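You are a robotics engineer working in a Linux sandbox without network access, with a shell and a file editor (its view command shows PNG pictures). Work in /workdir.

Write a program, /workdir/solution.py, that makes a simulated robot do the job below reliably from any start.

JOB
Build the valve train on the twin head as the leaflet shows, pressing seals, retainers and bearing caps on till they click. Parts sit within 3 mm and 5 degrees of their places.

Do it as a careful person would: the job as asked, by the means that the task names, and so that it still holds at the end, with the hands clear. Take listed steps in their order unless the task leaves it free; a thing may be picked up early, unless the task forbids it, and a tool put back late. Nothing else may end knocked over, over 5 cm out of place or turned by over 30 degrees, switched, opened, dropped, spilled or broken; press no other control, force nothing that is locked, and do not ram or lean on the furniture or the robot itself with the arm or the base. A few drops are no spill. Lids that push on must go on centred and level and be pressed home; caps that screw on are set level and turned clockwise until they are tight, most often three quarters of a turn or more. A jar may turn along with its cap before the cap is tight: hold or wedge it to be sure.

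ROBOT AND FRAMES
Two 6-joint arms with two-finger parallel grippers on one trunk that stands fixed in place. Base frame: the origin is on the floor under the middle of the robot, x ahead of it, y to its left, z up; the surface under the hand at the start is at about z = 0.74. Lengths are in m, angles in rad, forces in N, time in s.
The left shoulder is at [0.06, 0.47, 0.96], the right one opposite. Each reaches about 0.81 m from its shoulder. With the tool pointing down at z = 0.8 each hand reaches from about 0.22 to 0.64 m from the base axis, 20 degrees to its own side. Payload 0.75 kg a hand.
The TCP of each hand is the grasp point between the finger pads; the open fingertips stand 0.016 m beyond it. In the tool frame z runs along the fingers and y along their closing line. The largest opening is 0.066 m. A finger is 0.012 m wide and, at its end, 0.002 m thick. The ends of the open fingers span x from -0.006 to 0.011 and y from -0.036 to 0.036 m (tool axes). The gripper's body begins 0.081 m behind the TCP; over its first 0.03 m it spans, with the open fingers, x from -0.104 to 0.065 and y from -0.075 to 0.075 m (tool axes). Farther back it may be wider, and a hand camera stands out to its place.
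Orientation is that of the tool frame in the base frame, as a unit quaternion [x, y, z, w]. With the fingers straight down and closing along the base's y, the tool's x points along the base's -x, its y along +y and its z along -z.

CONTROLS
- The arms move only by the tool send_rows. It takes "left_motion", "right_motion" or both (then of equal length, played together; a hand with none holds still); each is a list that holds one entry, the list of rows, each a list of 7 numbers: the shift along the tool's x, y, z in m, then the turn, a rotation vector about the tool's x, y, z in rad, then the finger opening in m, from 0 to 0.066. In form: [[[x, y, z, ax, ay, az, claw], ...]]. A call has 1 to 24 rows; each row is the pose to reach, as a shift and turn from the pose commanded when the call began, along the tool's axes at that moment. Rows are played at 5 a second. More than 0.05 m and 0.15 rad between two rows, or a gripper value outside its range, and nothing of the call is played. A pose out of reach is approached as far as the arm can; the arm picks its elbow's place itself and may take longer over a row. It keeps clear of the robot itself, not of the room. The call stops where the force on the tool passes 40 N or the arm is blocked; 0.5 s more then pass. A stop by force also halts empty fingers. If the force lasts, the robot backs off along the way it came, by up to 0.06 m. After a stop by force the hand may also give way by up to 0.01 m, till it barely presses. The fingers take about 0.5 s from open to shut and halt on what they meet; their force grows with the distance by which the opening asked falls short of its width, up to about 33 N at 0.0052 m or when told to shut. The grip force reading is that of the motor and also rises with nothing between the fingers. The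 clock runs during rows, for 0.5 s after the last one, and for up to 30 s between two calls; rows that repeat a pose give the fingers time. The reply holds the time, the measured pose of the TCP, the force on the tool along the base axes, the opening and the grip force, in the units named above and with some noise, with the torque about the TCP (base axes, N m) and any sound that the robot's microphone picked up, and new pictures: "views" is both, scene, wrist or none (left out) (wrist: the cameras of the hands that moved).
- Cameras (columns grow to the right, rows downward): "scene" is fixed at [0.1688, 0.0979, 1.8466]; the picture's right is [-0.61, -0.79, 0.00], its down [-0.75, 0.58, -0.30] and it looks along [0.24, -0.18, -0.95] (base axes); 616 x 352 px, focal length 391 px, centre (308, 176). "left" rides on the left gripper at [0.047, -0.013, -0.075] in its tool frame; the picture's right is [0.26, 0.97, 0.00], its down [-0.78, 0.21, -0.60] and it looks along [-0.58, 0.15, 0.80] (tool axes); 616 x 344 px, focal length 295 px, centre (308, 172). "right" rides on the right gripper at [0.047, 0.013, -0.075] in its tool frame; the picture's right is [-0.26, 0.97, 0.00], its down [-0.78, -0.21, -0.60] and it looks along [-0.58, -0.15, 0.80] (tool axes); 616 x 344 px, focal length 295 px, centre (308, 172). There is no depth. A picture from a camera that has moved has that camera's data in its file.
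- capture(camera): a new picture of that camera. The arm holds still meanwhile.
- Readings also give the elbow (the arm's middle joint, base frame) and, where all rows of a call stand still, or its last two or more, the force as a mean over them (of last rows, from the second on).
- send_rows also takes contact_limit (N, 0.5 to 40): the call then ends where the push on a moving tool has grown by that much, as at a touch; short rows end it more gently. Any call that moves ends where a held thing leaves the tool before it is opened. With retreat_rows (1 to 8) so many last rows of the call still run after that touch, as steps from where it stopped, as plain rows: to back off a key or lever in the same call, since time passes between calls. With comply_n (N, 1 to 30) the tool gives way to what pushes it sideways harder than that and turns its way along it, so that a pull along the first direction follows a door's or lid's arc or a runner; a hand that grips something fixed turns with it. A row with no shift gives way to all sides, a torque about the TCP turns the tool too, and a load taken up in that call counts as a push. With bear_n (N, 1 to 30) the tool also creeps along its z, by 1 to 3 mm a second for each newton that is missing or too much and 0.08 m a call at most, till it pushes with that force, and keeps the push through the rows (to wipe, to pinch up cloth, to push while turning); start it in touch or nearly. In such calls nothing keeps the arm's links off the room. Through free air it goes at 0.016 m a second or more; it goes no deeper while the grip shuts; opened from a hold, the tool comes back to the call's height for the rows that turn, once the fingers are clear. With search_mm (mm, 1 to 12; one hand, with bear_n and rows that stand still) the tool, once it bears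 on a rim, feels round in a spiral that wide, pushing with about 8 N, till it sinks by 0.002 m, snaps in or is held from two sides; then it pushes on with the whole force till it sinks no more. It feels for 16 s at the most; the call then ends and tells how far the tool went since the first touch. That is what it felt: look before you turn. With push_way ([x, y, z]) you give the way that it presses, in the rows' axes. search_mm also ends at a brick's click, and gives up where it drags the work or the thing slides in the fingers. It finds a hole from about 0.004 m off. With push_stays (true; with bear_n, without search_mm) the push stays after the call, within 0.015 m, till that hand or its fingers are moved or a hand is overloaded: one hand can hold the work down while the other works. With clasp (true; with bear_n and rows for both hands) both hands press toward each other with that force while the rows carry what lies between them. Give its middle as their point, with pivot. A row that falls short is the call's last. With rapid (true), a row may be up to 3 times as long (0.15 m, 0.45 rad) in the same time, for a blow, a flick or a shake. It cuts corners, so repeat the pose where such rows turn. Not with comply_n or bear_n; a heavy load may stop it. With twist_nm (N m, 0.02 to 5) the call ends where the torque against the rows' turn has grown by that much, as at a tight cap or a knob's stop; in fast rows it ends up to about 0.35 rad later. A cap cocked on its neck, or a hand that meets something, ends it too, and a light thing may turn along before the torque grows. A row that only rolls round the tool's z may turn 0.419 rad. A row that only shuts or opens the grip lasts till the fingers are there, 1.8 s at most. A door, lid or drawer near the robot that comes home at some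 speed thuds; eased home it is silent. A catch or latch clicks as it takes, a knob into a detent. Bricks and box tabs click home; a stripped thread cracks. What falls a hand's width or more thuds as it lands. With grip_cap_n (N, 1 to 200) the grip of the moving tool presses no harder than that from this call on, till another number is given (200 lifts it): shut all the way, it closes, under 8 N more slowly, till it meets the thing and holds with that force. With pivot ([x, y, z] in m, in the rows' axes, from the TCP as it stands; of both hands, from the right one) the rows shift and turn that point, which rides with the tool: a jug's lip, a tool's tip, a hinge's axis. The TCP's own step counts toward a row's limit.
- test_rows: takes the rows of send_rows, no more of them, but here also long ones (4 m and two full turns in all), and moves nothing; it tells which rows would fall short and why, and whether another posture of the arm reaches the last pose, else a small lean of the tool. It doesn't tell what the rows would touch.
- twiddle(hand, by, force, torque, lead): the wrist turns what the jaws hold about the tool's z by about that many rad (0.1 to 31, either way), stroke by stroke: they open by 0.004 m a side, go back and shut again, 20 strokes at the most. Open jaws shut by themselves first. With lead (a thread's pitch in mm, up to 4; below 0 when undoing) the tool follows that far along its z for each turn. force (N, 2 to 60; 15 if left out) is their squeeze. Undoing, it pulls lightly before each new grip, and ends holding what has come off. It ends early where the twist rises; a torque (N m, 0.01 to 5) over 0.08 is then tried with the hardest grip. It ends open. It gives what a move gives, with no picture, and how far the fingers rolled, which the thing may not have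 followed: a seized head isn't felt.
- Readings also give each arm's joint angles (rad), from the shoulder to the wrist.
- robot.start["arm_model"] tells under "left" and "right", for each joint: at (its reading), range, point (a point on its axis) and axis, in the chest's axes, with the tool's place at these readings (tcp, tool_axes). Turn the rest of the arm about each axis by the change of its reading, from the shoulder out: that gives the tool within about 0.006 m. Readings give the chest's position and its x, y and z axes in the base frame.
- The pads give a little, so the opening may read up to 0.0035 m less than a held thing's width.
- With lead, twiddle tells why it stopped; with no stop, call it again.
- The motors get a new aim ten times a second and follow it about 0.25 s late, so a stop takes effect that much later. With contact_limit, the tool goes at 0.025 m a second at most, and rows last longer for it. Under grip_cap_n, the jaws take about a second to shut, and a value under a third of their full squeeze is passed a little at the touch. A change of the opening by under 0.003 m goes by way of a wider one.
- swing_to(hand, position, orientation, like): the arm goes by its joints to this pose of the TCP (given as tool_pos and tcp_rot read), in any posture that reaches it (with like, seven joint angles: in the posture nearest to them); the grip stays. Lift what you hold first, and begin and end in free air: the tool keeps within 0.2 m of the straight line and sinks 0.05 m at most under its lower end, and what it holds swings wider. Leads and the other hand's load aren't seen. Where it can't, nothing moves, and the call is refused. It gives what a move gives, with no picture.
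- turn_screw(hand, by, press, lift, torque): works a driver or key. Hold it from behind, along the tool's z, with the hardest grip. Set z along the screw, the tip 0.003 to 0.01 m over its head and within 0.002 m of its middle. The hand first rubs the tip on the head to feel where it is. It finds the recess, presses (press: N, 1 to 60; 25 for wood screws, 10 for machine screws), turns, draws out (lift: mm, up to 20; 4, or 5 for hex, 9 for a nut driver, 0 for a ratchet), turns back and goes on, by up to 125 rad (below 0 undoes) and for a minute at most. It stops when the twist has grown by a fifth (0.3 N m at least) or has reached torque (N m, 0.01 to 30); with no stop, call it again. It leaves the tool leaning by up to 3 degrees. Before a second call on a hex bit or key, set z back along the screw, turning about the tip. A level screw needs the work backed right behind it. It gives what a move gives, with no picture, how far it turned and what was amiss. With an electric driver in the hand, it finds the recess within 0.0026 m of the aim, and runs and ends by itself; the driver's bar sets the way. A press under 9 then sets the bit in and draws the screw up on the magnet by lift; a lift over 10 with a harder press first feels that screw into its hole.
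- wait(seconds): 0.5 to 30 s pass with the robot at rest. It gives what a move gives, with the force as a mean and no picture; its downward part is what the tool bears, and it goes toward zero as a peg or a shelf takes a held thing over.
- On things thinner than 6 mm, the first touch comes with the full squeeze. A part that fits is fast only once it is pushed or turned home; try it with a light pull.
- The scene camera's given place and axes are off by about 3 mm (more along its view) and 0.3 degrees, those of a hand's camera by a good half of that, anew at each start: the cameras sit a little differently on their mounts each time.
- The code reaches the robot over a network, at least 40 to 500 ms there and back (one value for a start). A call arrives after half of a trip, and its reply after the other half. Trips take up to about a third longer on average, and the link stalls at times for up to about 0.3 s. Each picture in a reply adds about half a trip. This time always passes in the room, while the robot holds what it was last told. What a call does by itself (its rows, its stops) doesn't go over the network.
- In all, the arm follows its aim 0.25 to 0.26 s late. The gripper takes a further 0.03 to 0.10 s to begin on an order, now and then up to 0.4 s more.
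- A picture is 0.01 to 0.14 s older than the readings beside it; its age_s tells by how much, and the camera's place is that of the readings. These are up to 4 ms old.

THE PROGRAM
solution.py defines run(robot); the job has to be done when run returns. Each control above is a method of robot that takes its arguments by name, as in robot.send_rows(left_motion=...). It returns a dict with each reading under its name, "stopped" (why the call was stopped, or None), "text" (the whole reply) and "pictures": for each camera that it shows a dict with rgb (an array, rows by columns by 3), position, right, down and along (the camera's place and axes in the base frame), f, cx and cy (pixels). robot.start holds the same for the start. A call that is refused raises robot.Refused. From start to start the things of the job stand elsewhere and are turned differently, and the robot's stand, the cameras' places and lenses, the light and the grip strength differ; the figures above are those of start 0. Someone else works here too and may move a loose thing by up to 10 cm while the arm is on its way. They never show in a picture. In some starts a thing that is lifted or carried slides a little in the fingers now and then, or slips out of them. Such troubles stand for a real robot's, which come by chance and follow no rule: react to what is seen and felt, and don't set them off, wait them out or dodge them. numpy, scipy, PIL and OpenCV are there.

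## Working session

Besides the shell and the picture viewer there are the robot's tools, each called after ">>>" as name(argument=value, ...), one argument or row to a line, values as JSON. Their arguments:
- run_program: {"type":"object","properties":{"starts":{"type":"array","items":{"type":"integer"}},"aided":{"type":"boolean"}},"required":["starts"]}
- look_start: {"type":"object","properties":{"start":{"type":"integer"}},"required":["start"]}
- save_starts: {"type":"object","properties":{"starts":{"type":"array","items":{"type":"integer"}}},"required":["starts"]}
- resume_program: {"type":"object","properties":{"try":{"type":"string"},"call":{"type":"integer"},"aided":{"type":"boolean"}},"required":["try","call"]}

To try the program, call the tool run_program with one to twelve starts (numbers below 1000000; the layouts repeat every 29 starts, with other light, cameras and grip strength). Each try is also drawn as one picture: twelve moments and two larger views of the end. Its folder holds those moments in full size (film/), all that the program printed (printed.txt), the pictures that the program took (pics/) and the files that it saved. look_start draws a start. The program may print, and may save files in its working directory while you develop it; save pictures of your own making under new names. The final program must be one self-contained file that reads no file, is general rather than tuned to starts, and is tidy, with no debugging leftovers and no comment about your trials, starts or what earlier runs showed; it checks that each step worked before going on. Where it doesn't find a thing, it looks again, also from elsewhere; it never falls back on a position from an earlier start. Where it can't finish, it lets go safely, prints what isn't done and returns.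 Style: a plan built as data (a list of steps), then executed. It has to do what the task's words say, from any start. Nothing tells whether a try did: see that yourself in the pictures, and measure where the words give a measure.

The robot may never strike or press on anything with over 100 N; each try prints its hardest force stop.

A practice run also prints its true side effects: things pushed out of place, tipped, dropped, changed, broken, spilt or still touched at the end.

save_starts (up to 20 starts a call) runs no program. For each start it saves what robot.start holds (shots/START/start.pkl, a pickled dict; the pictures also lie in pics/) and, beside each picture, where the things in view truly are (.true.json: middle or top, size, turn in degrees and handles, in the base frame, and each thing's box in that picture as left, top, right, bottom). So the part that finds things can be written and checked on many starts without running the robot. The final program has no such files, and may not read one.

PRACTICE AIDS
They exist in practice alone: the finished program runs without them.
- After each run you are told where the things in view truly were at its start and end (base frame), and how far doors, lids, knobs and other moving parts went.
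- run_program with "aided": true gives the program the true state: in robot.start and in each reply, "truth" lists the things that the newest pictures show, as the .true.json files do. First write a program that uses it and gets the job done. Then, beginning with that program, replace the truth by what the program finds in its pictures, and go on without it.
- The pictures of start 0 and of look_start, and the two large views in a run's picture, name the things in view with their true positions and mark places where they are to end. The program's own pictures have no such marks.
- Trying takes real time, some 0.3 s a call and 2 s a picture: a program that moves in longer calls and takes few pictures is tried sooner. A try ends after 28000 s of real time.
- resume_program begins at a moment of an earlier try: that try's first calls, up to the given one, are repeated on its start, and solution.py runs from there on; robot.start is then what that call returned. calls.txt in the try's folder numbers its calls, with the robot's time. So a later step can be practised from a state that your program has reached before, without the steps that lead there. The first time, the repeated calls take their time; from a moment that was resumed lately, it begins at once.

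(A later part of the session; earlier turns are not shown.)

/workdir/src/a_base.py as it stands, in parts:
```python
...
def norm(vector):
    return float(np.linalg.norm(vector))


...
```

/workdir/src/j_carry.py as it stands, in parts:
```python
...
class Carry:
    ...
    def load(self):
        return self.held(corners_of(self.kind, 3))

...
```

```bash
cd /workdir && cat src/j_carry.py src/k_plan.py dev/x3.py
```

```text
# ---------------------------------------------------------------- carrying one part

class Astray(Mishap):
    """The part is not where it was taken to be."""


def in_axes(weight, r):
    """A weight matrix given in the axes r, in base axes."""
    both = np.kron(np.eye(2), r)
    return both @ weight @ both.T


class Carry:
    """One move in the doing: takes the part, then seats it or sets it down."""

    STEP = 4.5 * MM

    def __init__(self, place, move):
        self.place, self.world, self.move = place, place.world, move
        self.arm, self.part, self.grip, self.kind = move.arm, move.part, move.grip, move.part.kind
        self.head = self.world.head
        self.held = None

    def do(self):
        self.place.park(but=self.arm)
        if not self.approach():
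            return
        try:
            self.take()
            if self.move.seat:
                self.seat()
            else:
                self.set_down(self.move.target)
        except Mishap:
            self.withdraw()
            raise

    # ---- picking up

    @property
    def grasp(self):
        return self.grip.grasp(self.part.pose)

    def approach(self):
        """Looks at the part from close above. Returns whether the move still suits the way it lies."""
        arm, part, source = self.arm, self.part, self.move.source
        part.pose, arm.claw = source, OPEN
        hover = (self.grasp @ Pose((8 * MM, 0, -45 * MM))).shifted((0.08 if self.kind.large else 0.02) * EZ)
        self.place.travel(arm, hover, look=True)
        seen = self.place.spot(part, [arm.look()], 0.02)
        if seen.score < SURE:
            raise Astray("it is not where it was seen")
        part.pose, part.score = seen.like(source), seen.score
        change = part.pose.step_from(source)
        if norm(change[:3]) > 15 * MM or norm(change[3:]) > 15 * DEG:
            return False
        for other in self.world.parts:
            if other is not part and norm(other.middle - part.middle) < 0.07:
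                other.pose = other.pose.shifted(change[:3] * (1, 1, 0))
        note("change", change / U6)
        bodies = self.world.obstacles(without=part)
        return finger_room([self.grasp], self.grip.opening, bodies)[0] > -2 * MM

    def take(self):
        arm, part, kind, grip = self.arm, self.part, self.kind, self.grip
        top = part.pose(corners_of(kind))[:, 2].max()
        rise = np.clip(top + 4 * MM - self.grasp(lowest_tip(self.grasp))[2], 8 * MM, 22 * MM)
        arm.claw = grip.opening
        arm.run(arm.straight(self.grasp.shifted(rise * EZ)), rest=1, look=True)
        view = arm.look()
        play = 0.7 + 3 * (part.lean > 4 * DEG)
        fit = fit_thing(kind, [view], part.pose, spread(2, play, 2, 0.8), reaches_for(view, part.pose, 3 * MM),
                        self.world.bodies(without=part))
        note("mouth", fit.share, fit.count, likeness(kind, view, fit.pose)[0], fit.pose.step_from(part.pose) / U6)
        mark(view, kind, fit.pose)
        if fit.share < 0.15:
            raise Astray("it has gone from between the fingers")
        part.pose = Part(kind, fit.pose).like(part.pose)
        goal = self.grasp
        arm.run(arm.straight(goal.shifted(1 * MM * EZ), step=8 * MM))
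        miss = arm.settle(goal, PAD, np.array([1.3, 1.3, 0.8]) * MM)
        note("at", miss / MM, arm.force)
        if miss[2] < -2.5 * MM:
            self.fail_grip("the fingers met something on their way down")
        arm.grip(0)
        note("shut", arm.gap / MM, arm.miss(goal, PAD) / MM)
        if not self.gripping:
            self.fail_grip("the fingers did not close on it")
        held, pad = arm.pose.inv @ part.pose, grip.tool(PAD)
        across = held.r @ about_z(grip.azimuth) @ EY
        self.held = held.nudged(np.r_[0, -held(pad)[1], 0, turn_of(turn_between(across, EY))], held(pad))
        self.rise()

    def fail_grip(self, why):
        self.world.failed_grips.append(self.grasp)
        raise Astray(why)

    @property
    def gripping(self):
        return self.arm.claw == 0 and abs(self.arm.gap - self.grip.width + 1 * MM) < 3 * MM

    def check_grip(self):
        if not self.gripping:
            raise Astray("it has slipped out of the fingers")

    @property
    def load(self):
        return self.held(corners_of(self.kind, 3))

    def rise(self):
        """Goes straight up till the fingers, and what they hold, are clear of what stands below."""
        arm = self.arm
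        points = arm.pose(self.load if self.gripping else lowest_tip(arm.pose)[None])
        tops = [pose(np.array(shape.bounds))[:, 2].max() for shape, pose in self.world.bodies(without=self.part)
                if shape.distance(pose.inv(points)).min() < 0.03]
        height = max(max(tops, default=0) + 15 * MM, HEADROOM) - points[:, 2].min()
        arm.run(arm.straight(arm.pose.shifted(max(height, 10 * MM) * EZ), step=15 * MM))

    def carry_to(self, tool):
        self.check_grip()
        try:
            self.place.travel(self.arm, tool, self.load, self.part, look=True)
        finally:
            self.check_grip()

    def withdraw(self):
        """After a mishap: puts back what is still held, and takes the open hand out of the way."""
        arm = self.arm
        if self.held and self.gripping:
            self.rise()
            self.set_down(self.move.source)
            return
        if self.held:
            self.world.dropped.add(self.kind)
            x, y, _ = (arm.pose @ self.held)(self.kind.middle)
            self.part.pose = resting(self.kind, x, y, (arm.pose @ self.held).yaw, 0, float(self.world.floor(x, y)))
        arm.grip(max(self.grip.parting, arm.gap + 4 * MM))
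        self.rise()
        arm.grip(OPEN)

    # ---- putting down

    def sight_part(self, view, distance):
        """Sees how the part sits in the fingers."""
        tool, pad = self.arm.pose, self.held.inv(PAD)
        sigma = np.r_[np.array([3, 0.5, 3]) * MM, np.array([1, 6, 1]) * DEG]
        guess = tool @ self.held
        fit = fit_thing(self.kind, [view], guess, in_axes(np.diag(sigma ** -2.0), tool.r), reaches_for(view, guess, distance),
                        pivot=pad)
        held = tool.inv @ Part(self.kind, fit.pose).like(guess)
        note("hold", fit.share, fit.count, (held @ Pose(pad)).step_from(self.held @ Pose(pad)) / U6)
        mark(view, self.kind, fit.pose)
        self.held = held

    def set_down(self, target):
        arm, kind = self.arm, self.kind
        self.carry_to((target @ self.held.inv).shifted(0.06 * EZ))
        self.sight_part(arm.look(), 4 * MM)
        goal = over_table(target @ self.held.inv, self.grip.opening)
        arm.run(arm.straight(goal.shifted(6 * MM * EZ)))
        self.check_grip()
        arm.run(arm.straight(goal.shifted(-2 * MM * EZ), step=3 * MM))
        note("set", -arm.miss(goal, PAD) / MM, arm.force)
        self.part.pose = target
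        if not kind.large:
            lean = round(self.part.lean / (math.pi / 2)) * math.pi / 2
            heading = math.atan2(target.r[1, 2], target.r[0, 2]) if lean == math.pi / 2 else target.yaw
            x, y, _ = self.part.middle
            self.part.pose = resting(kind, x, y, heading, lean, float(self.world.floor(x, y)))
        arm.ease()
        self.held = None
        arm.grip(self.grip.opening)
        self.rise()

    # ---- seating

    @property
    def target(self):
        """Where the part belongs, by the latest sight of the head."""
        return self.head @ self.world.head.inv @ self.move.target

    def tool_for(self, height):
        return (self.target @ self.held.inv).shifted(height * EZ)

    @property
    def height(self):
        return (self.arm.pose @ self.held).p[2] - self.target.p[2]

    def sight_head(self, view, distance, blockers):
        """Sees where the head stands as this arm, in this posture, reckons."""
        springs = [(SPRING.shape, self.head @ seat) for kind, seat in self.world.seated if kind is SPRING]
        pivot = self.move.seat
        shapes = [(shape, pivot.inv @ seat) for shape, seat in self.world.assembly() if shape is not SPRING.shape]
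        fit = fit_edges([view], shapes, self.head @ pivot, spread(1.5, 0.4), reaches_for(view, self.target, distance),
                        blockers + springs)
        note("head", fit.share, fit.count, fit.pose.step_from(self.head @ pivot) / U6)
        mark(view, shapes, fit.pose, blockers + springs)
        self.head = fit.pose @ pivot.inv

    def sight(self, distance):
        view = self.arm.look()
        self.check_grip()
        self.sight_part(view, distance)
        self.sight_head(view, distance, [(self.kind.shape, self.arm.pose @ self.held)])

    def centre(self, height):
        """Brings the part's foot exactly over its seat."""
        arm, goal = self.arm, self.tool_for(height)
        half = np.zeros(3) if self.kind.round else 0.4 * self.kind.size * (1, 1, 0)
        ends = self.held([half, -half])
        turns = np.array([0.4, 0.4, 0.15] if self.kind.large else [1, 1, 3 if self.kind.round else 0.6])
        for _ in range(6):
            note("centre", arm.miss(goal, ends)[:2 - self.kind.round] / MM)
            if np.linalg.norm(arm.miss(goal, ends)[:, :2], axis=1).max() < 0.5 * MM:
                break
            arm.nudge(goal, self.held.p, np.r_[np.array([0.25, 0.25, 1.2]) * MM, turns * DEG])

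    def lower(self, end):
        """Lowers the part step by step to a height over its seat. Returns whether nothing held it up."""
        start = self.height
        for height in np.linspace(start, end, max(math.ceil((start - end) / self.STEP), 1) + 1)[1:]:
            before = self.height
            stopped = self.arm.run([self.arm.joints_for(self.tool_for(height))])
            note("lower", height / MM, -self.arm.miss(self.tool_for(0), self.held.p) / MM, self.arm.force)
            self.check_grip()
            if stopped or (self.height - height > self.STEP and before - self.height < 1.5 * MM):
                return False
        return self.height - max(end, 0) < 3.5 * MM

    def feel_round(self):
        """Lets the arm feel for the fit. Returns whether the part sank, and takes the seat to be where it did."""
        arm, before = self.arm, self.height
        arm.play([], rest=4, bear_n=8, search_mm=3, push_way=(arm.pose.r.T @ -EZ).tolist())
        note("felt", -arm.miss(self.tool_for(0), self.held.p) / MM, arm.force)
        self.check_grip()
        if before - self.height < 1.8 * MM:
            return False
        self.head = self.head.shifted(-arm.miss(self.tool_for(0), self.held.p) * (1, 1, 0))
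        return True

    def insert(self):
        """From above the seat: takes aim and goes down as far as the fingers can. Returns whether it got there."""
        arm, kind = self.arm, self.kind
        self.sight(4 * MM)
        arm.run(arm.straight(self.tool_for(kind.entry + 5 * MM)), rest=1, look=True)
        self.sight(2 * MM)
        if kind.entry - kind.gate > 5 * MM:
            self.centre(kind.entry + 4 * MM)
            if not self.lower(kind.gate + 4 * MM):
                return False
            self.sight(2 * MM)
        self.centre(kind.gate + 3.5 * MM)
        tool = self.tool_for(0)
        end = max(kind.floor + 0.5 * MM - tool(lowest_tip(tool))[2] + self.target.p[2], -1.5 * MM)
        if not (self.lower(end) or (self.feel_round() and self.lower(end))):
            return False
        if kind.click and end <= 0:
            self.press(self.held.p)
        return True

    def press(self, point):
        """Presses harder bit by bit till the part clicks."""
        arm = self.arm
        for _ in range(7):
            if self.clicked or arm.force[2] > 26 or arm.push(point, 2.5 * MM):
                break
            note("press", arm.pose(point)[2] / MM - self.target.p[2] / MM, arm.force)

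    @property
    def clicked(self):
        return "snap" in self.arm.sounds and "pop" not in self.arm.sounds

    def press_on_top(self):
        """Presses a part that has been let go with the fingertips on its top."""
        arm, top = self.arm, self.target(self.kind.shape.bounds[1] * EZ)
        tip = lowest_tip(arm.pose)
        touch = arm.pose.shifted(top - arm.pose(tip))
        arm.run(arm.straight(arm.pose.shifted((top[2] + 8 * MM - arm.pose(tip)[2]) * EZ)))
        arm.run(arm.straight(touch.shifted(7 * MM * EZ)))
        arm.settle(touch.shifted(7 * MM * EZ), tip, np.array([0.8, 0.8, 2]) * MM)
        arm.grip(min(0.55 * self.grip.width, 16 * MM))
        arm.sounds.clear()
        arm.run(arm.straight(touch.shifted(-1 * MM * EZ), step=3 * MM))
        self.press(tip)
        arm.ease()
        arm.run(arm.straight(arm.pose.shifted(6 * MM * EZ)))
        arm.grip(self.grip.parting)

    def seat(self):
        arm, kind = self.arm, self.kind
        for _ in range(3):
            self.carry_to(self.tool_for(kind.entry + 22 * MM))
            arm.sounds.clear()
            if self.insert():
                break
            arm.ease()
            self.rise()
        else:
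            self.world.failed_grips.append(self.tool_for(0))
            raise Mishap("it does not go into its seat")
        arm.ease()
        self.held, self.part.pose = None, self.target
        arm.grip(self.grip.parting)
        if kind.click and not self.clicked:
            self.press_on_top()
        self.rise()
        self.confirm()

    def confirm(self):
        """Books the part as seated if it shows in its seat and has clicked where it must."""
        arm, kind = self.arm, self.kind
        arm.grip(OPEN, look=True)
        view = arm.look()
        self.sight_head(view, 3 * MM, [(kind.shape, self.target)])
        blockers = [(shape, self.head @ seat) for shape, seat in self.world.assembly()]
        fit = fit_thing(kind, [view], self.target, spread(1, 2, 1, 3), reaches_for(view, self.target, 4 * MM), blockers)
        off = Part(kind, fit.pose).like(self.target).step_from(self.target)
        note("confirm", self.clicked, fit.share, fit.count, likeness(kind, view, fit.pose)[0], off / U6)
        mark(view, kind, fit.pose, blockers)
        if kind.click and not self.clicked:
            self.world.dropped.add(kind)
            raise Astray("it has not clicked")
        self.world.book_seated(self.part, self.move.seat)


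# ---------------------------------------------------------------- the plan

Step = namedtuple("Step", "kind words")
PLAN = [Step(SEAL, "press the four stem seals on, green side up, till they click"),
        Step(SPRING, "set the four valve springs over the stems"),
        Step(RETAINER, "press the four spring retainers on till they click"),
        Step(HOUSING, "set the cam housing on its dowels"),
        Step(TAPPET, "put the four tappets in, closed side up"),
        Step(CAMSHAFT, "lay the camshaft in, its sprocket at the label's end"),
        Step(CAP, "press the two bearing caps on till they click")]


def install(place, kind):
    """Fills all seats of a kind, looking again and trying again where need be."""
    world, searches = place.world, 0
    for _ in range(12 + 5 * len(kind.seats)):
        for part in world.loose(kind):
            if world.seat_under(part) and not kind.click:
                world.book_seated(part, world.seat_under(part))
        if not world.free_seats(kind):
            return
        move = Planner(place.arms, world).next_move(kind) if world.loose(kind) else None
        try:
            if move:
                note("==", move.part.kind.name, move.arm.hand, "cost", move.cost, "tilt", move.grip.tilt / DEG, brief(move.part), "to", move.seat.p / MM if move.seat else move.target.p * 100)
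                carry_out(place, move)
            elif searches < len(VARIANTS):
                searches += 1
                world.phantoms += [(kind, part.middle) for part in world.loose(kind)]
                place.take_stock(place.survey())
            else:
                break
        except Mishap as mishap:
            print(f"{kind.name}: {mishap}")
            note("MISHAP", mishap)
    if world.free_seats(kind):
        raise Mishap(f"{len(world.free_seats(kind))} of {len(kind.seats)} seats for a {kind.name} are still empty")


def carry_out(place, move):
    try:
        Carry(place, move).do()
    except Astray as mishap:
        print(f"{move.part.kind.name}: {mishap}")
        note("ASTRAY", mishap)
        place.seek(move.part)


def run(robot):
    place, steps = Workplace(robot), list(PLAN)
    try:
        place.get_bearings()
        while steps:
            install(place, steps[0].kind)
            print("Done:", steps.pop(0).words)
        place.park()
    except Mishap as mishap:
        print("Giving up:", mishap)
        for step in steps:
            print("Not done:", step.words)

import pickle,sys,time
SPY=None
U6=np.array([MM]*3+[DEG]*3)
def brief(p): return '%.2f(%.0f,%.0f,%.0f|%.0f)'%(p.score,*(p.middle-(0,0,TABLE))/MM,p.lean/DEG)
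def fmt(a):
    with np.printoptions(precision=1,suppress=True,linewidth=200): return ' '.join(str(round(float(x),2) if isinstance(x,(float,np.floating)) else x).replace('\n','') for x in a)
def note(*a):
    if SPY: print(f'[{SPY.n} {SPY.t:.0f}s]',fmt(a),file=SPY.f,flush=True)
def shape_name(s): return next(n for n,v in globals().items() if n.isupper() and (v is s or getattr(v,'shape',None) is s))
def mark(view,what,pose,blockers=()):
    if SPY:
        B=[(what.shape,pose)] if isinstance(what,Looks) else [(s,pose@p) for s,p in what]
        pk=lambda B:[(shape_name(s),p.p,p.r) for s,p in B]
        SPY.marks.append((SPY.n,view.arm.hand,view.pose.p,view.pose.r,view.mat,pk(B),pk(blockers)))
class Spy:
    """dev only: logs every call"""
    def __init__(s,robot):
        s.r=robot; s.start=robot.start; s.Refused=robot.Refused; s.n=0; s.marks=[]; s.lf=open('log.pks','wb'); s.keep('start',{},robot.start); s.f=open('notes.txt','w')
    def keep(s,name,kw,r):
        q={k:v for k,v in r.items() if k!='pictures'}; q['pictures']={c:{k:v for k,v in p.items() if k!='rgb'} for c,p in (r.get('pictures') or {}).items()}
        pickle.dump((name,kw,q),s.lf); s.lf.flush(); s.t=r.get('time',0)
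    def __getattr__(s,name):
        def call(**kw):
            try: r=getattr(s.r,name)(**kw)
            except s.Refused as e: note('  REFUSED',name,str(e)[:300]); raise
            s.n+=1; s.keep(name,kw,r)
            x=[l for l in r['text'].split('\n') if not l.startswith(('left_','right_','chest','time','taken','stops so')) and 'joints allow' not in l and l.strip()]
            if x or r.get('stopped'): note('  !',r.get('stopped'),' / '.join(x)[:300])
            return r
        return call
def spied(run):
    def wrapped(robot):
        global SPY
        SPY=Spy(robot); init=Workplace.__init__
        def keep(s,r): init(s,r); SPY.place=s
        Workplace.__init__=keep
        try: run(SPY)
        finally:
            note('cpu',time.process_time()); w=SPY.place.world
            pickle.dump(dict(marks=SPY.marks,errors=[a.errors for a in SPY.place.arms],head=w.head and (w.head.p,w.head.r),fixtures=[(shape_name(s),p.p,p.r) for s,p in w.fixtures]),open('marks.pkl','wb'))
    return wrapped
```

```bash
cd /workdir && cat dev/geo.py dev/sv.py dev/t_plan.py; ls runs shots | head -80 | tr '\n' ' '
```

```text
import sys,glob,pickle,json
src=''.join(open(f).read() for f in sorted(glob.glob('/workdir/src/*.py'))); exec(src)
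sys.path.insert(0,'/workdir/dev'); import kin
np.set_printoptions(precision=2,suppress=True,linewidth=180)
def darkmask(v):
    g=cv2.GaussianBlur(v.rgb.max(2),(0,0),1.5); return g
def draw(v,bodies,blockers=(),s=3,box=None,col=(0,0,255),im=None):
    if im is None: im=cv2.resize((255*(v.rgb[...,::-1]/255)**.8).astype(np.uint8),None,fx=s,fy=s,interpolation=cv2.INTER_CUBIC)
    p,u,n=visible_edges(v,bodies,blockers)
    for a in u: cv2.circle(im,tuple(np.rint(((a+.5)*s-.5)*4).astype(int)),4,col,-1,cv2.LINE_AA,2)
    if box=='auto':
        lo=np.maximum(u.min(0)-8,0).astype(int)*s; hi=(u.max(0)+8).astype(int)*s; im=im[lo[1]:hi[1],lo[0]:hi[0]]
    return im
def tile(ims,cols,fn,rot=True):
    H=max(i.shape[0] for i in ims);W=max(i.shape[1] for i in ims)
    ims=[cv2.copyMakeBorder(np.ascontiguousarray(i[::-1,::-1]) if rot else i,0,H-i.shape[0],0,W-i.shape[1],0) for i in ims]
    while len(ims)%cols: ims.append(ims[0]*0)
    cv2.imwrite(fn,np.vstack([np.hstack(ims[i:i+cols]) for i in range(0,len(ims),cols)]))

def load(run,tags=None):
    """[(tag,hand,view,reply)] with calibrated mounts and finger masks"""
    L=pickle.load(open(f'/workdir/runs/{run}/log.pkl','rb')); M={h:find_mount(L[0][1],h) for h in HANDS}; out=[]
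    for e in L:
        t,r=e[:2]
        for h in HANDS:
            if h in r.get('pictures',{}) and h+'_tool_pos' in r and (tags is None or t in tags):
                v=View(r['pictures'][h]); v.mount=M[h]; v.tool=tool_pose(r,h); v.pose=v.told=v.tool@M[h]; cover_fingers(v,M[h],r[h+'_finger_gap']); v.hand=h; v.reply=r; v.tag=t; out.append(v)
    return out
def refine(make,P,free,obs,reaches=(4,3,2,2),prior=3.0,paint=plain,pp=(.02,.1)):
    """make(P)->[(shape,pose)]; obs=[[view,pose]] ; refines P[free] and the poses"""
    P=dict(P); P0=dict(P)
    def pts(P,v,pose):
        o=[s.outline((pose@p).inv(v.pose.p)) for s,p in make(P)]
        return np.vstack([(pose@p)(a[0]) for a,(s,p) in zip(o,make(P))])
    for reach in reaches:
        B=make(P); Bd=[make({**P,k:P[k]+1e-4}) for k in free]; J=[];O=[];W=[]; n=len(free)
        for i,(v,pose) in enumerate(obs):
            get=lambda B:np.vstack([(pose@p)(s.outline((pose@p).inv(v.pose.p))[0]) for s,p in B])
            allp=get(B); p,u,nr=visible_edges(v,[(s,pose@q) for s,q in B])
            from scipy.spatial import cKDTree
            idx=cKDTree(allp).query(p)[1]; j=edge_jacobian(v,p,nr,pose.p); row=np.zeros((len(p),n+6*len(obs))); row[:,n+6*i:n+6*i+6]=j
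            for k,b in enumerate(Bd):
                q=get(b)
                if len(q)==len(allp): row[:,k]=((q[idx]-p)/1e-4*j[:,:3]).sum(1)
            o,w=find_edges(v,u,nr,reach,paint,v.scale(pose.p)); J.append(row);O.append(o);W.append(w)
        J,O,W=map(np.vstack,(J,O,W)); pr=np.diag([prior**-2]*n+([pp[0]**-2]*3+[pp[1]**-2]*3)*len(obs)); x=np.zeros(J.shape[1]); d=np.r_[[P[k]-P0[k] for k in free],np.zeros(6*len(obs))]
        for sc in np.geomspace(.7*reach,.5,6):
            m=O-(J@x)[:,None]; w=W*np.exp(-.5*(m/sc)**2); w/=(w.sum(1,keepdims=True)+.15)*max(sc,.8)**2
            H=J.T@(J*w.sum(1)[:,None]); x+=np.linalg.solve(H+pr,J.T@(w*m).sum(1)-pr@(x+d))
        for k,a in zip(free,x): P[k]+=a
        for i,o in enumerate(obs): o[1]=o[1].nudged(x[n+6*i:n+6*i+6])
    sd=np.sqrt(np.diag(np.linalg.inv(H+pr)))
    print(' '.join(f'{k}={P[k]:.2f}({s:.2f})' for k,s in zip(free,sd)),'hit',(abs(m).min(1)<.7).mean().round(2))
    return P
def pnp(v,P,uv):
    K=np.array([[v.f,0,v.centre[0]],[0,v.f,v.centre[1]],[0,0,1]]); uv=np.array([615,343])-np.array(uv,float)
    ok,r,t=cv2.solvePnP(np.array(P,float)*MM,uv,K,None,flags=cv2.SOLVEPNP_SQPNP); return v.pose@Pose(t.ravel(),turn(r))
def truth(r,name): return [t for t in r['truth'] if name in t['name']]
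exec(open('/workdir/dev/x3.py').read())
def getlog(run):
    import os
    fn=f'/workdir/runs/{run}/log.pk'
    if os.path.exists(fn+'l'): return pickle.load(open(fn+'l','rb'))
    L=[]; f=open(fn+'s','rb')
    try:
        while 1: L.append(pickle.load(f))
    except (EOFError,pickle.UnpicklingError): return L
def replay(run):
    """replies of a Spy log with their pictures"""
    L=getlog(run)
    class Lazy(dict):
        def __missing__(s,k): s['rgb']=cv2.imread(s['file'])[...,::-1]; return s['rgb']
    F={c:sorted(glob.glob(f'/workdir/runs/{run}/pics/*_{c}.png'),key=lambda f:int(f.split('/')[-1].split('_')[0])) for c in ('left','right','scene')}
    for i,(n,kw,r) in enumerate(L):
        for c in r['pictures']: r['pictures'][c]=Lazy(r['pictures'][c],file=F[c].pop(0) if F[c] else None)
    return L
class Fake:
    """plays a log back, whatever is asked"""
    class Refused(Exception): pass
    def __init__(s,run): s.L=replay(run); s.start=s.L[0][2]; s.n=0; s.truth=[r['truth'] for n,k,r in s.L[:8] if r.get('truth')]; s.quiet=False
    def send_rows(s,**k): s.n=min(s.n+1,len(s.L)-1); return s.L[s.n][2]
    def note(s,*a):
        if not s.quiet:
            with np.printoptions(precision=1): print(f'[{s.n}]',*[round(float(x),2) if isinstance(x,(float,np.floating)) else x for x in a])
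exec(open('/workdir/dev/geo.py').read())
RUNS=sorted(r.split('/')[-1] for r in glob.glob('/workdir/runs/012_*')+glob.glob('/workdir/runs/008_*')+glob.glob('/workdir/runs/009_start19'))
def all_truth(L):
    T=[]
    for n,k,r in L:
        for t in r.get('truth') or []:
            if 'centre' in t and not any(t['name']==u['name'] and norm(np.subtract(t['centre'],u['centre']))<.004 for u in T): T.append(t)
    return T
def survey_of(run):
    """calibrated survey views, head, truth (cached)"""
    import os
    L=replay(run); S=[r for n,k,r in L[1:] if 'left' in r['pictures'] and 'right' in r['pictures']][:7 if int(run[:3])<=12 else len(SURVEY)]
    R=Fake(run); R.quiet=True; arms=[Arm(R,h) for h in HANDS]; views=[]
    for r in S:
        for a in arms: a.read(r); views.append(a.look())
    fn=f'/workdir/v/cal_{run}.pkl'
    if not os.path.exists(fn):
        ss=[Sighting(v,f) for v in views for f in [find_head(v)] if f.share>.5 and f.count>150]
        h=calibrate(arms,ss); pickle.dump(([a.errors for a in arms],h.p,h.r),open(fn,'wb'))
    E,p,r=pickle.load(open(fn,'rb'))
    for a,e in zip(arms,E): a.errors=e
    for v in views: v.pose=v.arm.pose_at(v.q)@v.arm.mount
    n=[i for i,x in enumerate(L) if x[2] is S[-1]][0]
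    return views,Pose(p,r),all_truth(L[:n+2]),arms
def world_of(run,h,parts=False):
    W=World(); W.head=h
    for n,p,r,s in pickle.load(open(f'/workdir/v/found_{run}.pkl','rb')):
        if n in('board','rest'): W.fixtures.append(((BOARD if n=='board' else REST).shape,Pose(p,r)))
        elif parts: W.parts.append(Part([k for k in SOUGHT if k.name==n][0],Pose(p,r),s))
    return W
def closeups(run,A):
    for i,(n,kw,r) in enumerate(replay(run)):
        if len(r['pictures'])==1:
            a=A[HANDS.index(list(r['pictures'])[0])]; a.read(r); v=a.look(); v.n=i; v.reply=r; yield v
exec(open('/workdir/dev/sv.py').read())
from multiprocessing import Pool
KINDS=SOUGHT
def one(run):
    V,h,T,A=survey_of(run); W=world_of(run,labelled(h,V),True); out=run[4:]+':'; t0=time.process_time()
    for kind,_ in PLAN:
        out+=' | '+kind.name.split()[-1][:4]
        for _ in range(12):
            seats=W.free_seats(kind); parts=W.loose(kind)
            if not seats or not parts: break
            m=Planner(A,W).next_move(kind)
            if m is None: out+=' NONE'+str([brief(p) for p in parts]); W.parts=[p for p in W.parts if p not in parts]; W.seated+=[(kind,s) for s in seats]; break
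            out+=f" {'' if m.seat else '>' if m.part.kind is kind else '*'+m.part.kind.name[-4:]+brief(m.part)}{'C'*m.grip.cramped}{m.arm.hand[0]}{m.grip.tilt/DEG:.0f}:{m.cost:.0f}"
            if m.seat: W.book_seated(m.part,m.seat)
            else:
                m.part.pose=m.target
                if m.part.lean>1:
                    z=m.target.r[:,2]; m.part.pose=resting(kind,*m.part.middle[:2],math.atan2(z[1],z[0]),math.pi/2)
    return out+f' [{time.process_time()-t0:.0f}s]'
with Pool(2) as P:
    for o in P.imap(one,[r for r in RUNS if len(sys.argv)<2 or r.split('start')[1] in sys.argv[1:]]): print(o)
runs: 003_start3 004_start0 005_start0 006_start11 006_start23 006_start6 006_start9 007_start0 008_start0 008_start11 008_start19 008_start23 009_start0 009_start19 010_start0 011_start0 012_start1 012_start13 012_start17 012_start18 012_start20 012_start21 012_start22 012_start28 012_start3 012_start4 012_start6 012_start9 013_start0 013_start17 013_start2 013_start9 014_start0 015_start0 015_start2 015_start9  shots: 0 1 10 11 12 13 14 15 16 17 18 19 2 20 21 22 23 24 25 26 27 28 3 4 5 6 7 8 9 
```

```bash
cd /workdir && cat dev/mk_view.py; sed -n 1,40p dev/exp6.py; sed -n 1,30p dev/m_spring2.py; python - <<'E'
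import json
d=json.load(open('shots/0/pics/000_scene.true.json'))
print(type(d), (d if isinstance(d,list) else list(d.items()))[:2])
E
```

```text
exec(open('/workdir/dev/geo.py').read())
def shape_of(n): v=globals()[n]; return getattr(v,'shape',v)
class Run:
    def __init__(s,run):
        s.name=run; s.L=replay(run); s.M=pickle.load(open(f'/workdir/runs/{run}/marks.pkl','rb')); s.head=Pose(*s.M['head'])
        R=type('R',(),dict(start=s.L[0][2])); s.arms={h:Arm(R,h) for h in HANDS}
        for a,e in zip(s.arms.values(),s.M['errors']): a.errors=e
    def view(s,n,hand=None):
        r=s.L[n][2]; hand=hand or list(r['pictures'])[0]; a=s.arms[hand]; a.read(r); v=a.look(); v.reply=r; v.n=n; v.tool=a.pose
        for m in s.M['marks']:
            if m[0]==n: v.mat=m[4]
        return v
    def marks(s,n): return [([(shape_of(a),Pose(p,r)) for a,p,r in m[5]],[(shape_of(a),Pose(p,r)) for a,p,r in m[6]]) for m in s.M['marks'] if m[0]==n]
    def picture(s,n,sc=1,crop=None):
        v=s.view(n); im=cv2.resize((255*(v.rgb[...,::-1]/255)**.8).astype(np.uint8),None,fx=sc,fy=sc,interpolation=cv2.INTER_CUBIC); c=None
        for B,K in s.marks(n):
            im=draw(v,B,K,sc,None,(0,0,255) if len(B)==1 and B[0][0] is not HEAD else (0,255,0),im)
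            if len(B)==1 and B[0][0] is not HEAD: c=v.project(B[0][1](np.mean(B[0][0].bounds,0)))
        if crop:
            c=np.clip(c if c is not None else (308,172),(crop[0]/2,crop[1]/2),(616-crop[0]/2,344-crop[1]/2)); x,y=((c-np.array(crop)/2)*sc).astype(int); im=im[y:y+int(crop[1]*sc),x:x+int(crop[0]*sc)]
        im=np.ascontiguousarray(im[::-1,::-1]); cv2.putText(im,f'{s.name[9:]}:{n}',(3,13),0,.45,(0,255,255),1); return im
if __name__=='__main__' and 'mk_view' in sys.argv[0]:
    # out cols scale crop run:call,call ...
    cols,sc=int(sys.argv[1]),float(sys.argv[2]); crop=tuple(map(int,sys.argv[3].split('x'))) if 'x' in sys.argv[3] else None; ims=[]
    for a in sys.argv[4:]:
        run,calls=a.split(':'); R=Run(run.replace('_','_start')); ims+=[R.picture(int(n),sc,crop) for n in calls.split(',')]
    tile(ims,cols,'/workdir/v/a.png',rot=False)
def steer(self,goal,point,slack,gain=1,sink=None,waist=3.2e-3,rest=0,take=1):
    miss = (goal @ Pose(point)).step_from(self.pose @ Pose(point))
    miss[[0,1,3,4,5]]*=gain
    if sink is not None: miss[2]=-sink
    J=jacobian(self.hand, self.q, point) / slack[:, None]
    for sh in (0.01,1e-5):
        ease = np.diag(1 / np.array([0.01, sh, 0.01, 0.006, 0.012, 0.015]))
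        step = np.linalg.lstsq(np.vstack([J,ease]), np.r_[miss / slack, np.zeros(6)], rcond=None)[0]
        if step[1]>0: break
    play=self.aim-self.q; low,high=dead_band(self.q); low[0],high[0]=-waist,waist
    low, high = np.minimum(low, play), np.maximum(high, play)
    play=np.clip(play+(high-low)*step/TAKE_UP*take,low,high)
    return self.play([self.q+step+play],rest)
def run(robot):
    rng=np.random.default_rng(int(robot.start['left_tool_pos'][0]*1e4)); arms=[Arm(robot,h) for h in HANDS]; out=[]
    for a in arms: a.anchor(); a.run(a.sweep(a.q,a.joints_for(mirrored(a,*PARKED))))
    point=np.array([3*MM,0,20*MM]); slack=np.r_[np.array([.25,.25,.8])*MM,np.array([1,1,2])*DEG]
    for trial in range(8):
        arm=arms[trial//4]
        while 1:
            place=(rng.uniform(.36,.48),rng.uniform(-.03,.2),.895,rng.uniform(-80,0),rng.choice([4,13,22,30]))
            goal=mirrored(arm,*place)
            if strain(arm,goal)<1.2 and strain(arm,goal.shifted(-.03*EZ))<2: break
        for variant in range(5):
            away=mirrored(arm,place[0]+rng.uniform(-.08,.03),place[1]+rng.uniform(0,.1),.96,*place[3:])
            arm.run(arm.sweep(arm.q,within_limits(arm,away))); arm.run(arm.sweep(arm.q,arm.joints_for(goal.shifted(.04*EZ))),rest=1)
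            g=goal.shifted(np.r_[rng.normal(0,1.5*MM,2),0]); arm.run(arm.straight(g.shifted(.024*EZ)),rest=1); g=g.shifted(np.r_[rng.normal(0,.5*MM,2),0]); E=[]
            def rec(h):
                u=np.array([math.cos(arm.q[0]),math.sin(arm.q[0]),0]); m=-arm.miss(g.shifted(h*EZ),point); E.append(np.r_[m@u,m@np.cross(EZ,u),m[2]]/MM)
            rec(.024)
            kw=[None,dict(gain=1),dict(gain=.6,waist=2e-3),dict(gain=.8,waist=2e-3,take=.4),dict(gain=.8,waist=2e-3,take=.4,rest=2)][variant]
            for i in range(3):
                if variant==0: arm.nudge(g.shifted(.0225*EZ),point,np.r_[np.array([0.25, 0.25, 1.2]) * MM, np.array([1,1,3]) * DEG])
                else: steer(arm,g.shifted(.0225*EZ),point,slack*(1,1,2,1,1,1),sink=.4*MM,**kw)
                rec(.0225)
            for h in np.array([18,13.5,9,4.5,0])*MM:
                if variant==0: arm.run([arm.joints_for(g.shifted(h*EZ))])
                else: steer(arm,g.shifted(h*EZ),point,slack,**kw)
                rec(h)
            out.append((variant,arm.q.copy(),np.array(E),norm(arm.pose.step_from(g)[3:])/DEG))
exec(open('/workdir/dev/mk_view.py').read())
import time
def helix(P):
    S=Shape(9); t=np.linspace(0,6,97); z=np.interp(t,[0,P['a'],6-P['a'],6],[P['z0'],P['z1'],36-P['z1'],36-P['z0']])
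    p=np.c_[P['R']*np.cos(2*np.pi*t),P['R']*np.sin(2*np.pi*t),z]
    for a,b in zip(p,p[1:]): S.rod(a,b,P['r'])
    return S
def wire(tone,scale): return 7*np.clip(tone@np.float32([.55,-1,.455]),0,14)
def closed(tone,scale):
    size=int(np.clip(9*MM*scale,3,35))|1
    return cv2.morphologyEx(cv2.GaussianBlur(wire(tone,scale),(0,0),.6),cv2.MORPH_CLOSE,cv2.getStructuringElement(cv2.MORPH_ELLIPSE,(size,size)))
P=dict(a=1,z0=1.5,z1=4.2,R=10.5,r=1.5)
V=[]
for run in ('013_start9','013_start17','013_start0','013_start2'):
    R=Run(run)
    for m in R.M['marks']:
        if m[5][0][0]=='SPRING' and len(m[5])==1:
            v=R.view(m[0]); pose=Pose(*m[5][0][1:]); T=[t for t in truth(v.reply,'valve spring')]
            if T:
                t=min(T,key=lambda t:norm(t['centre']-pose(SPRING.middle)))
                if norm(t['centre']-pose(SPRING.middle))<.02 and t['tilt']<60: V.append((run[9:],v,pose,t,v.reply[v.arm.hand+'_finger_gap']<.026))
if 'spring2' in sys.argv[0]:
  H=Looks(helix(P),coil,wire,18); H.middle=SPRING.middle; C=Looks(SPRING.shape,coil,closed,18); obs=[]
  for run,v,pose,t,held in V:
    g=Pose(pose(SPRING.middle),pose.r) if held else Pose(v.at_height(v.project(pose(SPRING.middle)),t['centre'][2])); g=g@Pose(-SPRING.middle); pr=spread(4,8,25); out=[]; t0=time.time()
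    F=[fit_thing(SPRING,[v],g,pr,(5,3,2,2)),fit_thing(C,[v],g,pr,(5,3,2,2)),max((fit_thing(H,[v],g@level(0,0,0,k*np.pi/4),pr,(5,3,2,2)) for k in range(8)),key=lambda f:f.share)]
    print(run,v.n,'H' if held else '-','%3.0f'%(norm(v.pose.p-g.p)*1e3),'tilt',t['tilt'],*['| %.2f z%5.1f lean%5.1f'%(f.share,(f.pose(SPRING.middle)[2]-t['centre'][2])*1e3,Part(SPRING,f.pose).lean/DEG) for f in F]); obs.append([v,F[2].pose])
  print(time.time()-t0)
  refine(lambda P:[(helix(P),Pose())],P,['a','z0','z1','r'],obs[::2],reaches=(3,2,2,2),prior=.5,paint=wire)
<class 'dict'> [('time_s', 0.0), ('things', [{'name': 'blue valve spring', 'centre': [0.502, 0.292, 0.764], 'size': [0.024, 0.024, 0.036], 'yaw': 38.0, 'tilt': 0, 'foot_top_z': [0.746, 0.782], 'box': [173, 240, 186, 251]}, {'name': 'bucket tappet', 'centre': [0.292, 0.2, 0.752], 'size': [0.03, 0.03, 0.024], 'yaw': 151.0, 'tilt': 0, 'foot_top_z': [0.74, 0.764], 'box': [245, 281, 257, 293]}, {'name': 'blue valve spring', 'centre': [0.289, 0.273, 0.758], 'size': [0.024, 0.024, 0.036], 'yaw': 108.0, 'tilt': 0, 'foot_top_z': [0.74, 0.776]}, {'name': 'bucket tappet', 'centre': [0.331, 0.024, 0.752], 'size': [0.03, 0.03, 0.024], 'yaw': -180.0, 'tilt': 0, 'foot_top_z': [0.74, 0.764], 'box': [289, 230, 300, 242]}, {'name': 'blue valve spring', 'centre': [0.569, 0.278, 0.764], 'size': [0.024, 0.024, 0.036], 'yaw': 83.0, 'tilt': 0, 'foot_top_z': [0.746, 0.782], 'box': [165, 218, 177, 229]}, {'name': 'bucket tappet', 'centre': [0.4, 0.413, 0.752], 'size': [0.03, 0.03, 0.024], 'yaw': -102.0, 'tilt': 0, 'foot_top_z': [0.74, 0.764], 'box': [155, 299, 170, 310]}, {'name': 'blue valve spring', 'centre': [0.359, 0.2, 0.764], 'size': [0.024, 0.024, 0.036], 'yaw': -88.0, 'tilt': 0, 'foot_top_z': [0.746, 0.782], 'box': [232, 264, 241, 272]}, {'name':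 'bucket tappet', 'centre': [0.439, 0.313, 0.758], 'size': [0.03, 0.03, 0.024], 'yaw': -170.0, 'tilt': 0, 'foot_top_z': [0.746, 0.77], 'box': [179, 263, 191, 275]}, {'name': 'cam housing', 'centre': [0.339, -0.334, 0.764], 'size': [0.222, 0.052, 0.048], 'yaw': -91.0, 'tilt': 0, 'foot_top_z': [0.74, 0.788], 'box': [354, 153, 413, 190]}, {'name': 'camshaft', 'centre': [0.445, -0.361, 0.77], 'size': [0.234, 0.042, 0.042], 'yaw': -102.0, 'tilt': 4, 'foot_top_z': [0.748, 0.792], 'box': [373, 106, 411, 125]}, {'name': 'stem seal', 'centre': [0.319, 0.345, 0.752], 'size': [0.014, 0.014, 0.013], 'yaw': -105.0, 'tilt': 0, 'foot_top_z': [0.746, 0.759]}, {'name': 'spring retainer', 'centre': [0.371, 0.081, 0.745], 'size': [0.024, 0.024, 0.011], 'yaw': -160.0, 'tilt': 0, 'foot_top_z': [0.74, 0.751], 'box': [265, 233, 274, 242]}, {'name': 'stem seal', 'centre': [0.618, 0.248, 0.746], 'size': [0.014, 0.014, 0.013], 'yaw': 96.0, 'tilt': 0, 'foot_top_z': [0.74, 0.753]}, {'name': 'spring retainer', 'centre': [0.584, -0.082, 0.745], 'size': [0.024, 0.024, 0.011], 'yaw': 162.0, 'tilt': 0, 'foot_top_z': [0.74, 0.751], 'box': [268, 145, 276, 153]}, {'name': 'spring retainer', 'centre': [0.381, 0.313, 0.751], 'size': [0.024, 0.024, 0.011], 'yaw': -76.0, 'tilt': 0, 'foot_top_z': [0.746, 0.757]}, {'name': 'spring retainer', 'centre': [0.354, -0.028, 0.745], 'size': [0.024, 0.024, 0.011], 'yaw': 148.0, 'tilt': 0, 'foot_top_z': [0.74, 0.751], 'box': [300, 214, 308, 223]}])]
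```

```bash
cd /workdir && python - <<'E'
import json,glob,math
import numpy as np
for s in range(29):
    T=[]
    for f in glob.glob(f'shots/{s}/pics/*.true.json'):
        T+=json.load(open(f))['things']
    L=[t for t in T if 'leaf' in t['name']]
    far=max((t for t in T if 'centre' in t and 'leaf' not in t['name']),key=lambda t:t['centre'][0])
    print(s,L[0]['centre'] if L else None,L[0]['size'] if L else '',L[0]['yaw'] if L else '', far['name'],far['centre'][:2])
print(set(t['name'] for t in T))
E
python - <<'E'
import cv2,numpy as np
ims=[cv2.imread(f'/workdir/shots/{s}/pics/000_scene.png')[0:230,130:480] for s in (0,2,9,17,13,23)]
ims=[cv2.resize(i,None,fx=1.5,fy=1.5,interpolation=cv2.INTER_CUBIC) for i in ims]
cv2.imwrite('/workdir/v/a.png',np.vstack([np.hstack(ims[:3]),np.hstack(ims[3:])]))
E
```

```text
0 None   stem seal [0.618, 0.248]
1 None   spring retainer [0.653, 0.263]
2 None   spring retainer [0.66, 0.174]
3 None   stem seal [0.675, 0.362]
4 None   blue valve spring [0.622, 0.126]
5 None   stem seal [0.64, 0.232]
6 None   spring retainer [0.652, 0.472]
7 None   bucket tappet [0.648, 0.282]
8 None   spring retainer [0.592, 0.283]
9 None   spring retainer [0.634, 0.137]
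10 None   spring retainer [0.712, 0.382]
11 None   bucket tappet [0.643, 0.324]
12 None   blue valve spring [0.699, 0.139]
13 None   stem seal [0.627, 0.2]
14 None   spring retainer [0.624, 0.356]
15 None   blue valve spring [0.593, 0.118]
16 None   spring retainer [0.668, 0.418]
17 None   stem seal [0.699, 0.269]
18 None   bucket tappet [0.7, 0.301]
19 None   spring retainer [0.576, 0.32]
20 None   blue valve spring [0.601, 0.196]
21 None   blue valve spring [0.559, 0.093]
22 None   bucket tappet [0.594, 0.123]
23 None   spring retainer [0.709, 0.299]
24 None   bucket tappet [0.624, 0.386]
25 None   blue valve spring [0.683, 0.124]
26 None   spring retainer [0.613, 0.161]
27 None   blue valve spring [0.698, 0.284]
28 None   stem seal [0.645, 0.284]
{'spring retainer', 'cam housing', 'camshaft', 'blue valve spring', 'bucket tappet', 'stem seal'}
```

View /workdir/v/a.png

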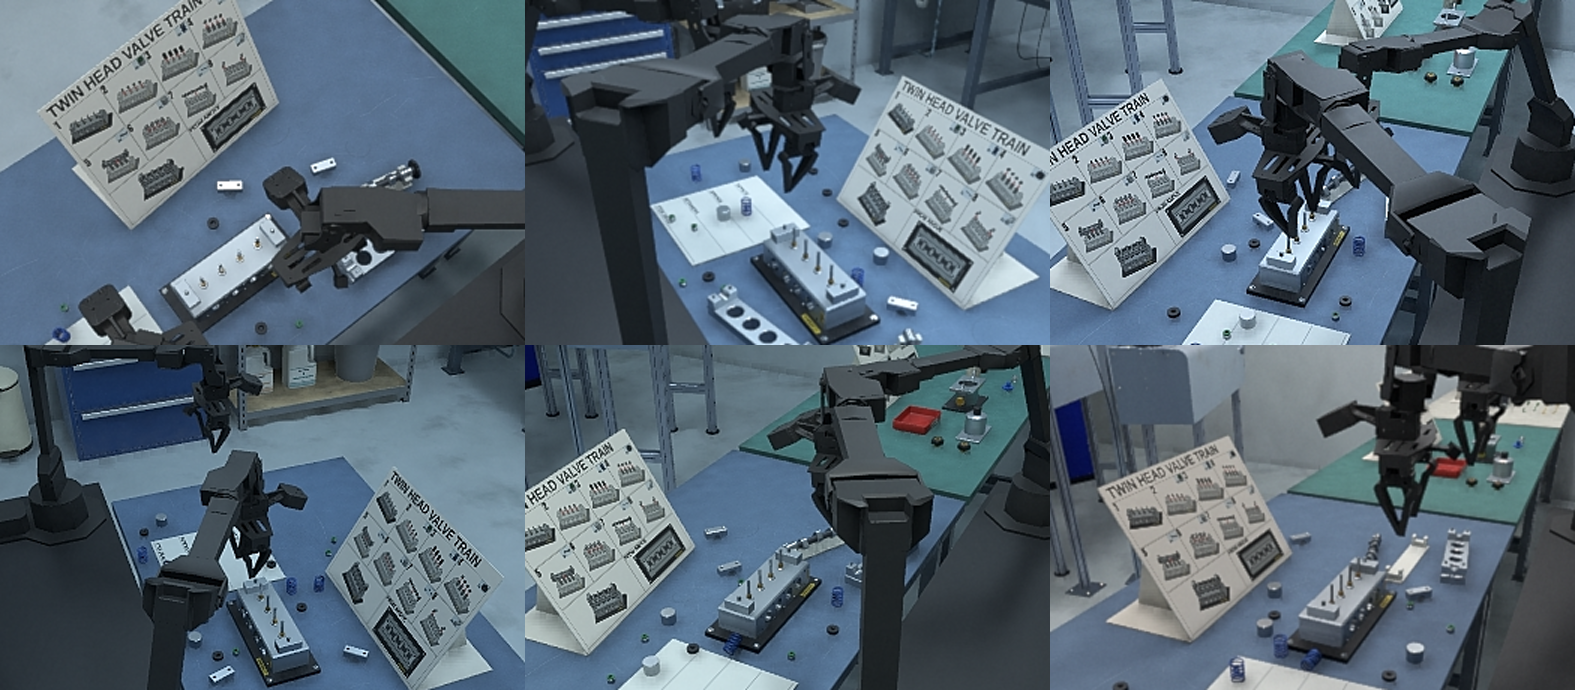

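```bash
cd /workdir && ls runs/013_start9 runs/013_start9/film | head -40 | tr '\n' ' '; grep -rl leaflet runs/013_start9 --include=*.txt --include=*.json | head; grep -h -o '"name": "[^"]*leaf[^}]*}' -r runs shots --include=*.json | sort | uniq -c | head
```

```text
runs/013_start9: calls.txt film film.png log.pks marks.pkl notes.txt pics printed.txt solution.py  runs/013_start9/film: 00_0s.png 01_67s.png 02_104s.png 03_146s.png 04_215s.png 05_296s.png 06_407s.png 07_561s.png 08_772s.png 09_903s.png 10_1056s.png 11_1194s.png 
```

```bash
cd /workdir && cp -r src old/src4 && cat > dev/st.py <<'E'
import re,sys,glob,collections,numpy as np
D=collections.defaultdict(list)
for f in sorted(sum((glob.glob(f'/workdir/runs/{a}*/notes.txt') for a in sys.argv[1:]),[])):
    kind=None
    for l in open(f):
        w=l.split()
        if len(w)<3: continue
        if w[2]=='==': kind=w[4] if w[4] not in('left','right') else w[3]
        elif kind and w[2] in('mouth','hold','head','confirm'):
            x=[float(a) for a in re.findall(r'-?\d+\.?\d*(?:e-?\d+)?',l.split(w[2])[1])]
            D[kind,w[2]].append(x[:2]+[np.linalg.norm(x[-6:-3]),np.linalg.norm(x[-3:])])
for k in sorted(D):
    a=np.array(D[k]); q=lambda i,p:' '.join(f'{v:.2f}' if i==0 else f'{v:.0f}' if i==1 else f'{v:.1f}' for v in np.percentile(a[:,i],p))
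    print(f'{k[0]:9}{k[1]:8}n{len(a):<4} share',q(0,[0,5,50]),'| count',q(1,[0,50]),'| mm',q(2,[50,90,100]),'| deg',q(3,[50,90,100]))
E
python dev/st.py 013; grep -h '  !' runs/013*/notes.txt | sed 's/^\[[^]]*\]//' | cut -c1-110 | sed 's/[0-9.]\+/N/g' | sort | uniq -c | sort -rn | head -20
```

```text
camshaft confirm n3    share 0.47 0.48 0.58 | count 87 122 | mm 2.3 2.6 2.7 | deg 0.6 3.3 4.0
camshaft head    n9    share 0.68 0.68 0.73 | count 181 242 | mm 0.7 2.2 2.4 | deg 0.4 0.7 0.8
camshaft hold    n6    share 0.37 0.38 0.64 | count 69 118 | mm 0.8 2.0 2.1 | deg 0.1 0.8 1.0
camshaft mouth   n3    share 0.49 0.50 0.58 | count 94 130 | mm 0.6 1.2 1.4 | deg 0.8 1.2 1.3
cap      confirm n5    share 0.78 0.78 0.86 | count 117 145 | mm 1.8 2.1 2.3 | deg 1.6 1.8 1.9
cap      head    n35   share 0.44 0.45 0.56 | count 135 468 | mm 0.7 1.8 4.1 | deg 0.2 0.6 0.9
cap      hold    n34   share 0.54 0.55 0.72 | count 106 141 | mm 0.2 1.1 2.1 | deg 0.5 1.4 9.8
cap      mouth   n9    share 0.78 0.80 0.84 | count 176 191 | mm 0.5 0.8 0.8 | deg 0.5 0.9 1.0
housing  confirm n3    share 0.72 0.72 0.75 | count 252 262 | mm 2.3 4.0 4.5 | deg 1.2 1.5 1.6
housing  head    n18   share 0.00 0.38 0.72 | count 0 41 | mm 0.7 1.4 2.9 | deg 0.3 1.0 1.3
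housing  hold    n15   share 0.29 0.30 0.58 | count 113 217 | mm 0.8 2.5 5.7 | deg 0.6 2.4 9.7
housing  mouth   n3    share 0.58 0.59 0.66 | count 239 274 | mm 1.2 1.3 1.3 | deg 0.6 1.1 1.3
retainer confirm n12   share 0.00 0.45 0.87 | count 0 99 | mm 1.5 1.8 2.0 | deg 0.9 1.8 2.2
retainer head    n36   share 0.63 0.66 0.76 | count 148 218 | mm 0.7 2.3 3.6 | deg 0.3 0.5 0.6
retainer hold    n46   share 0.71 0.78 0.94 | count 88 116 | mm 0.5 1.0 2.9 | deg 0.8 1.3 2.9
retainer mouth   n36   share 0.04 0.81 0.87 | count 5 141 | mm 0.6 1.0 3.0 | deg 0.6 0.8 0.8
seal     confirm n15   share 0.55 0.61 0.70 | count 12 58 | mm 1.8 2.1 6.0 | deg 2.3 4.2 6.7
seal     head    n49   share 0.61 0.65 0.72 | count 149 378 | mm 0.6 1.8 3.7 | deg 0.2 0.6 0.7
seal     hold    n34   share 0.61 0.65 0.72 | count 59 71 | mm 0.5 2.1 2.9 | deg 0.7 2.6 5.4
seal     mouth   n17   share 0.64 0.65 0.72 | count 70 88 | mm 0.8 1.3 2.1 | deg 0.4 0.8 0.9
spring   confirm n12   share 0.00 0.14 0.56 | count 0 44 | mm 4.7 6.7 7.2 | deg 1.9 2.9 3.1
spring   head    n54   share 0.19 0.50 0.70 | count 55 228 | mm 0.7 3.0 7.3 | deg 0.2 0.6 1.0
spring   hold    n46   share 0.36 0.39 0.58 | count 35 56 | mm 0.8 2.4 4.3 | deg 1.4 4.9 11.2
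spring   mouth   n17   share 0.49 0.51 0.63 | count 51 68 | mm 1.0 4.5 6.3 | deg 0.4 1.8 3.7
tappet   confirm n12   share 0.00 0.31 0.84 | count 0 69 | mm 1.4 2.2 2.5 | deg 0.9 2.3 2.7
tappet   head    n56   share 0.48 0.52 0.65 | count 152 288 | mm 1.2 3.9 5.5 | deg 0.4 0.7 1.2
tappet   hold    n47   share 0.20 0.71 0.83 | count 25 105 | mm 0.6 2.9 9.5 | deg 0.7 7.0 19.7
tappet   mouth   n17   share 0.59 0.64 0.80 | count 90 107 | mm 0.7 1.4 1.5 | deg 0.6 2.3 2.4
     33    ! None heard: snap
     13    ! stopped in row N (left hand): it sank and bears again, or is held from two sides; the commanded pose is n
      6    ! stopped in row N (right hand): it sank and bears again, or is held from two sides; the commanded pose is 
      5    ! None right hand out of reach, approached as far as the arm can: row N (row N: joint N at its end (N is at
      3    ! None the right tool went since the first touch: [-N, N, -N]
      3    ! None the right tool went since the first touch: [-N, -N, N]
      3    ! None heard: pop
      2    ! stopped in row N (left hand): the force on the tool passed its limit at N N (the readings are from after
      2    ! None the right tool went since the first touch: [-N, N, N]
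      2    ! None the right tool went since the first touch: [-N, -N, -N]
      2    ! None the left tool went since the first touch: [-N, N, -N]
      2    ! None left hand out of reach, approached as far as the arm can: row N (row N: joint N at its end (N is at 
      1    ! stopped (left hand): the force on the tool passed its limit at N N (the readings are from after the stop
      1    ! None the left tool went since the first touch: [N, -N, -N] / heard: pop
      1    ! None the left tool went since the first touch: [N, -N, -N]
      1    ! None right hand out of reach, approached as far as the arm can: row N (row N: the arm would meet the robo
```

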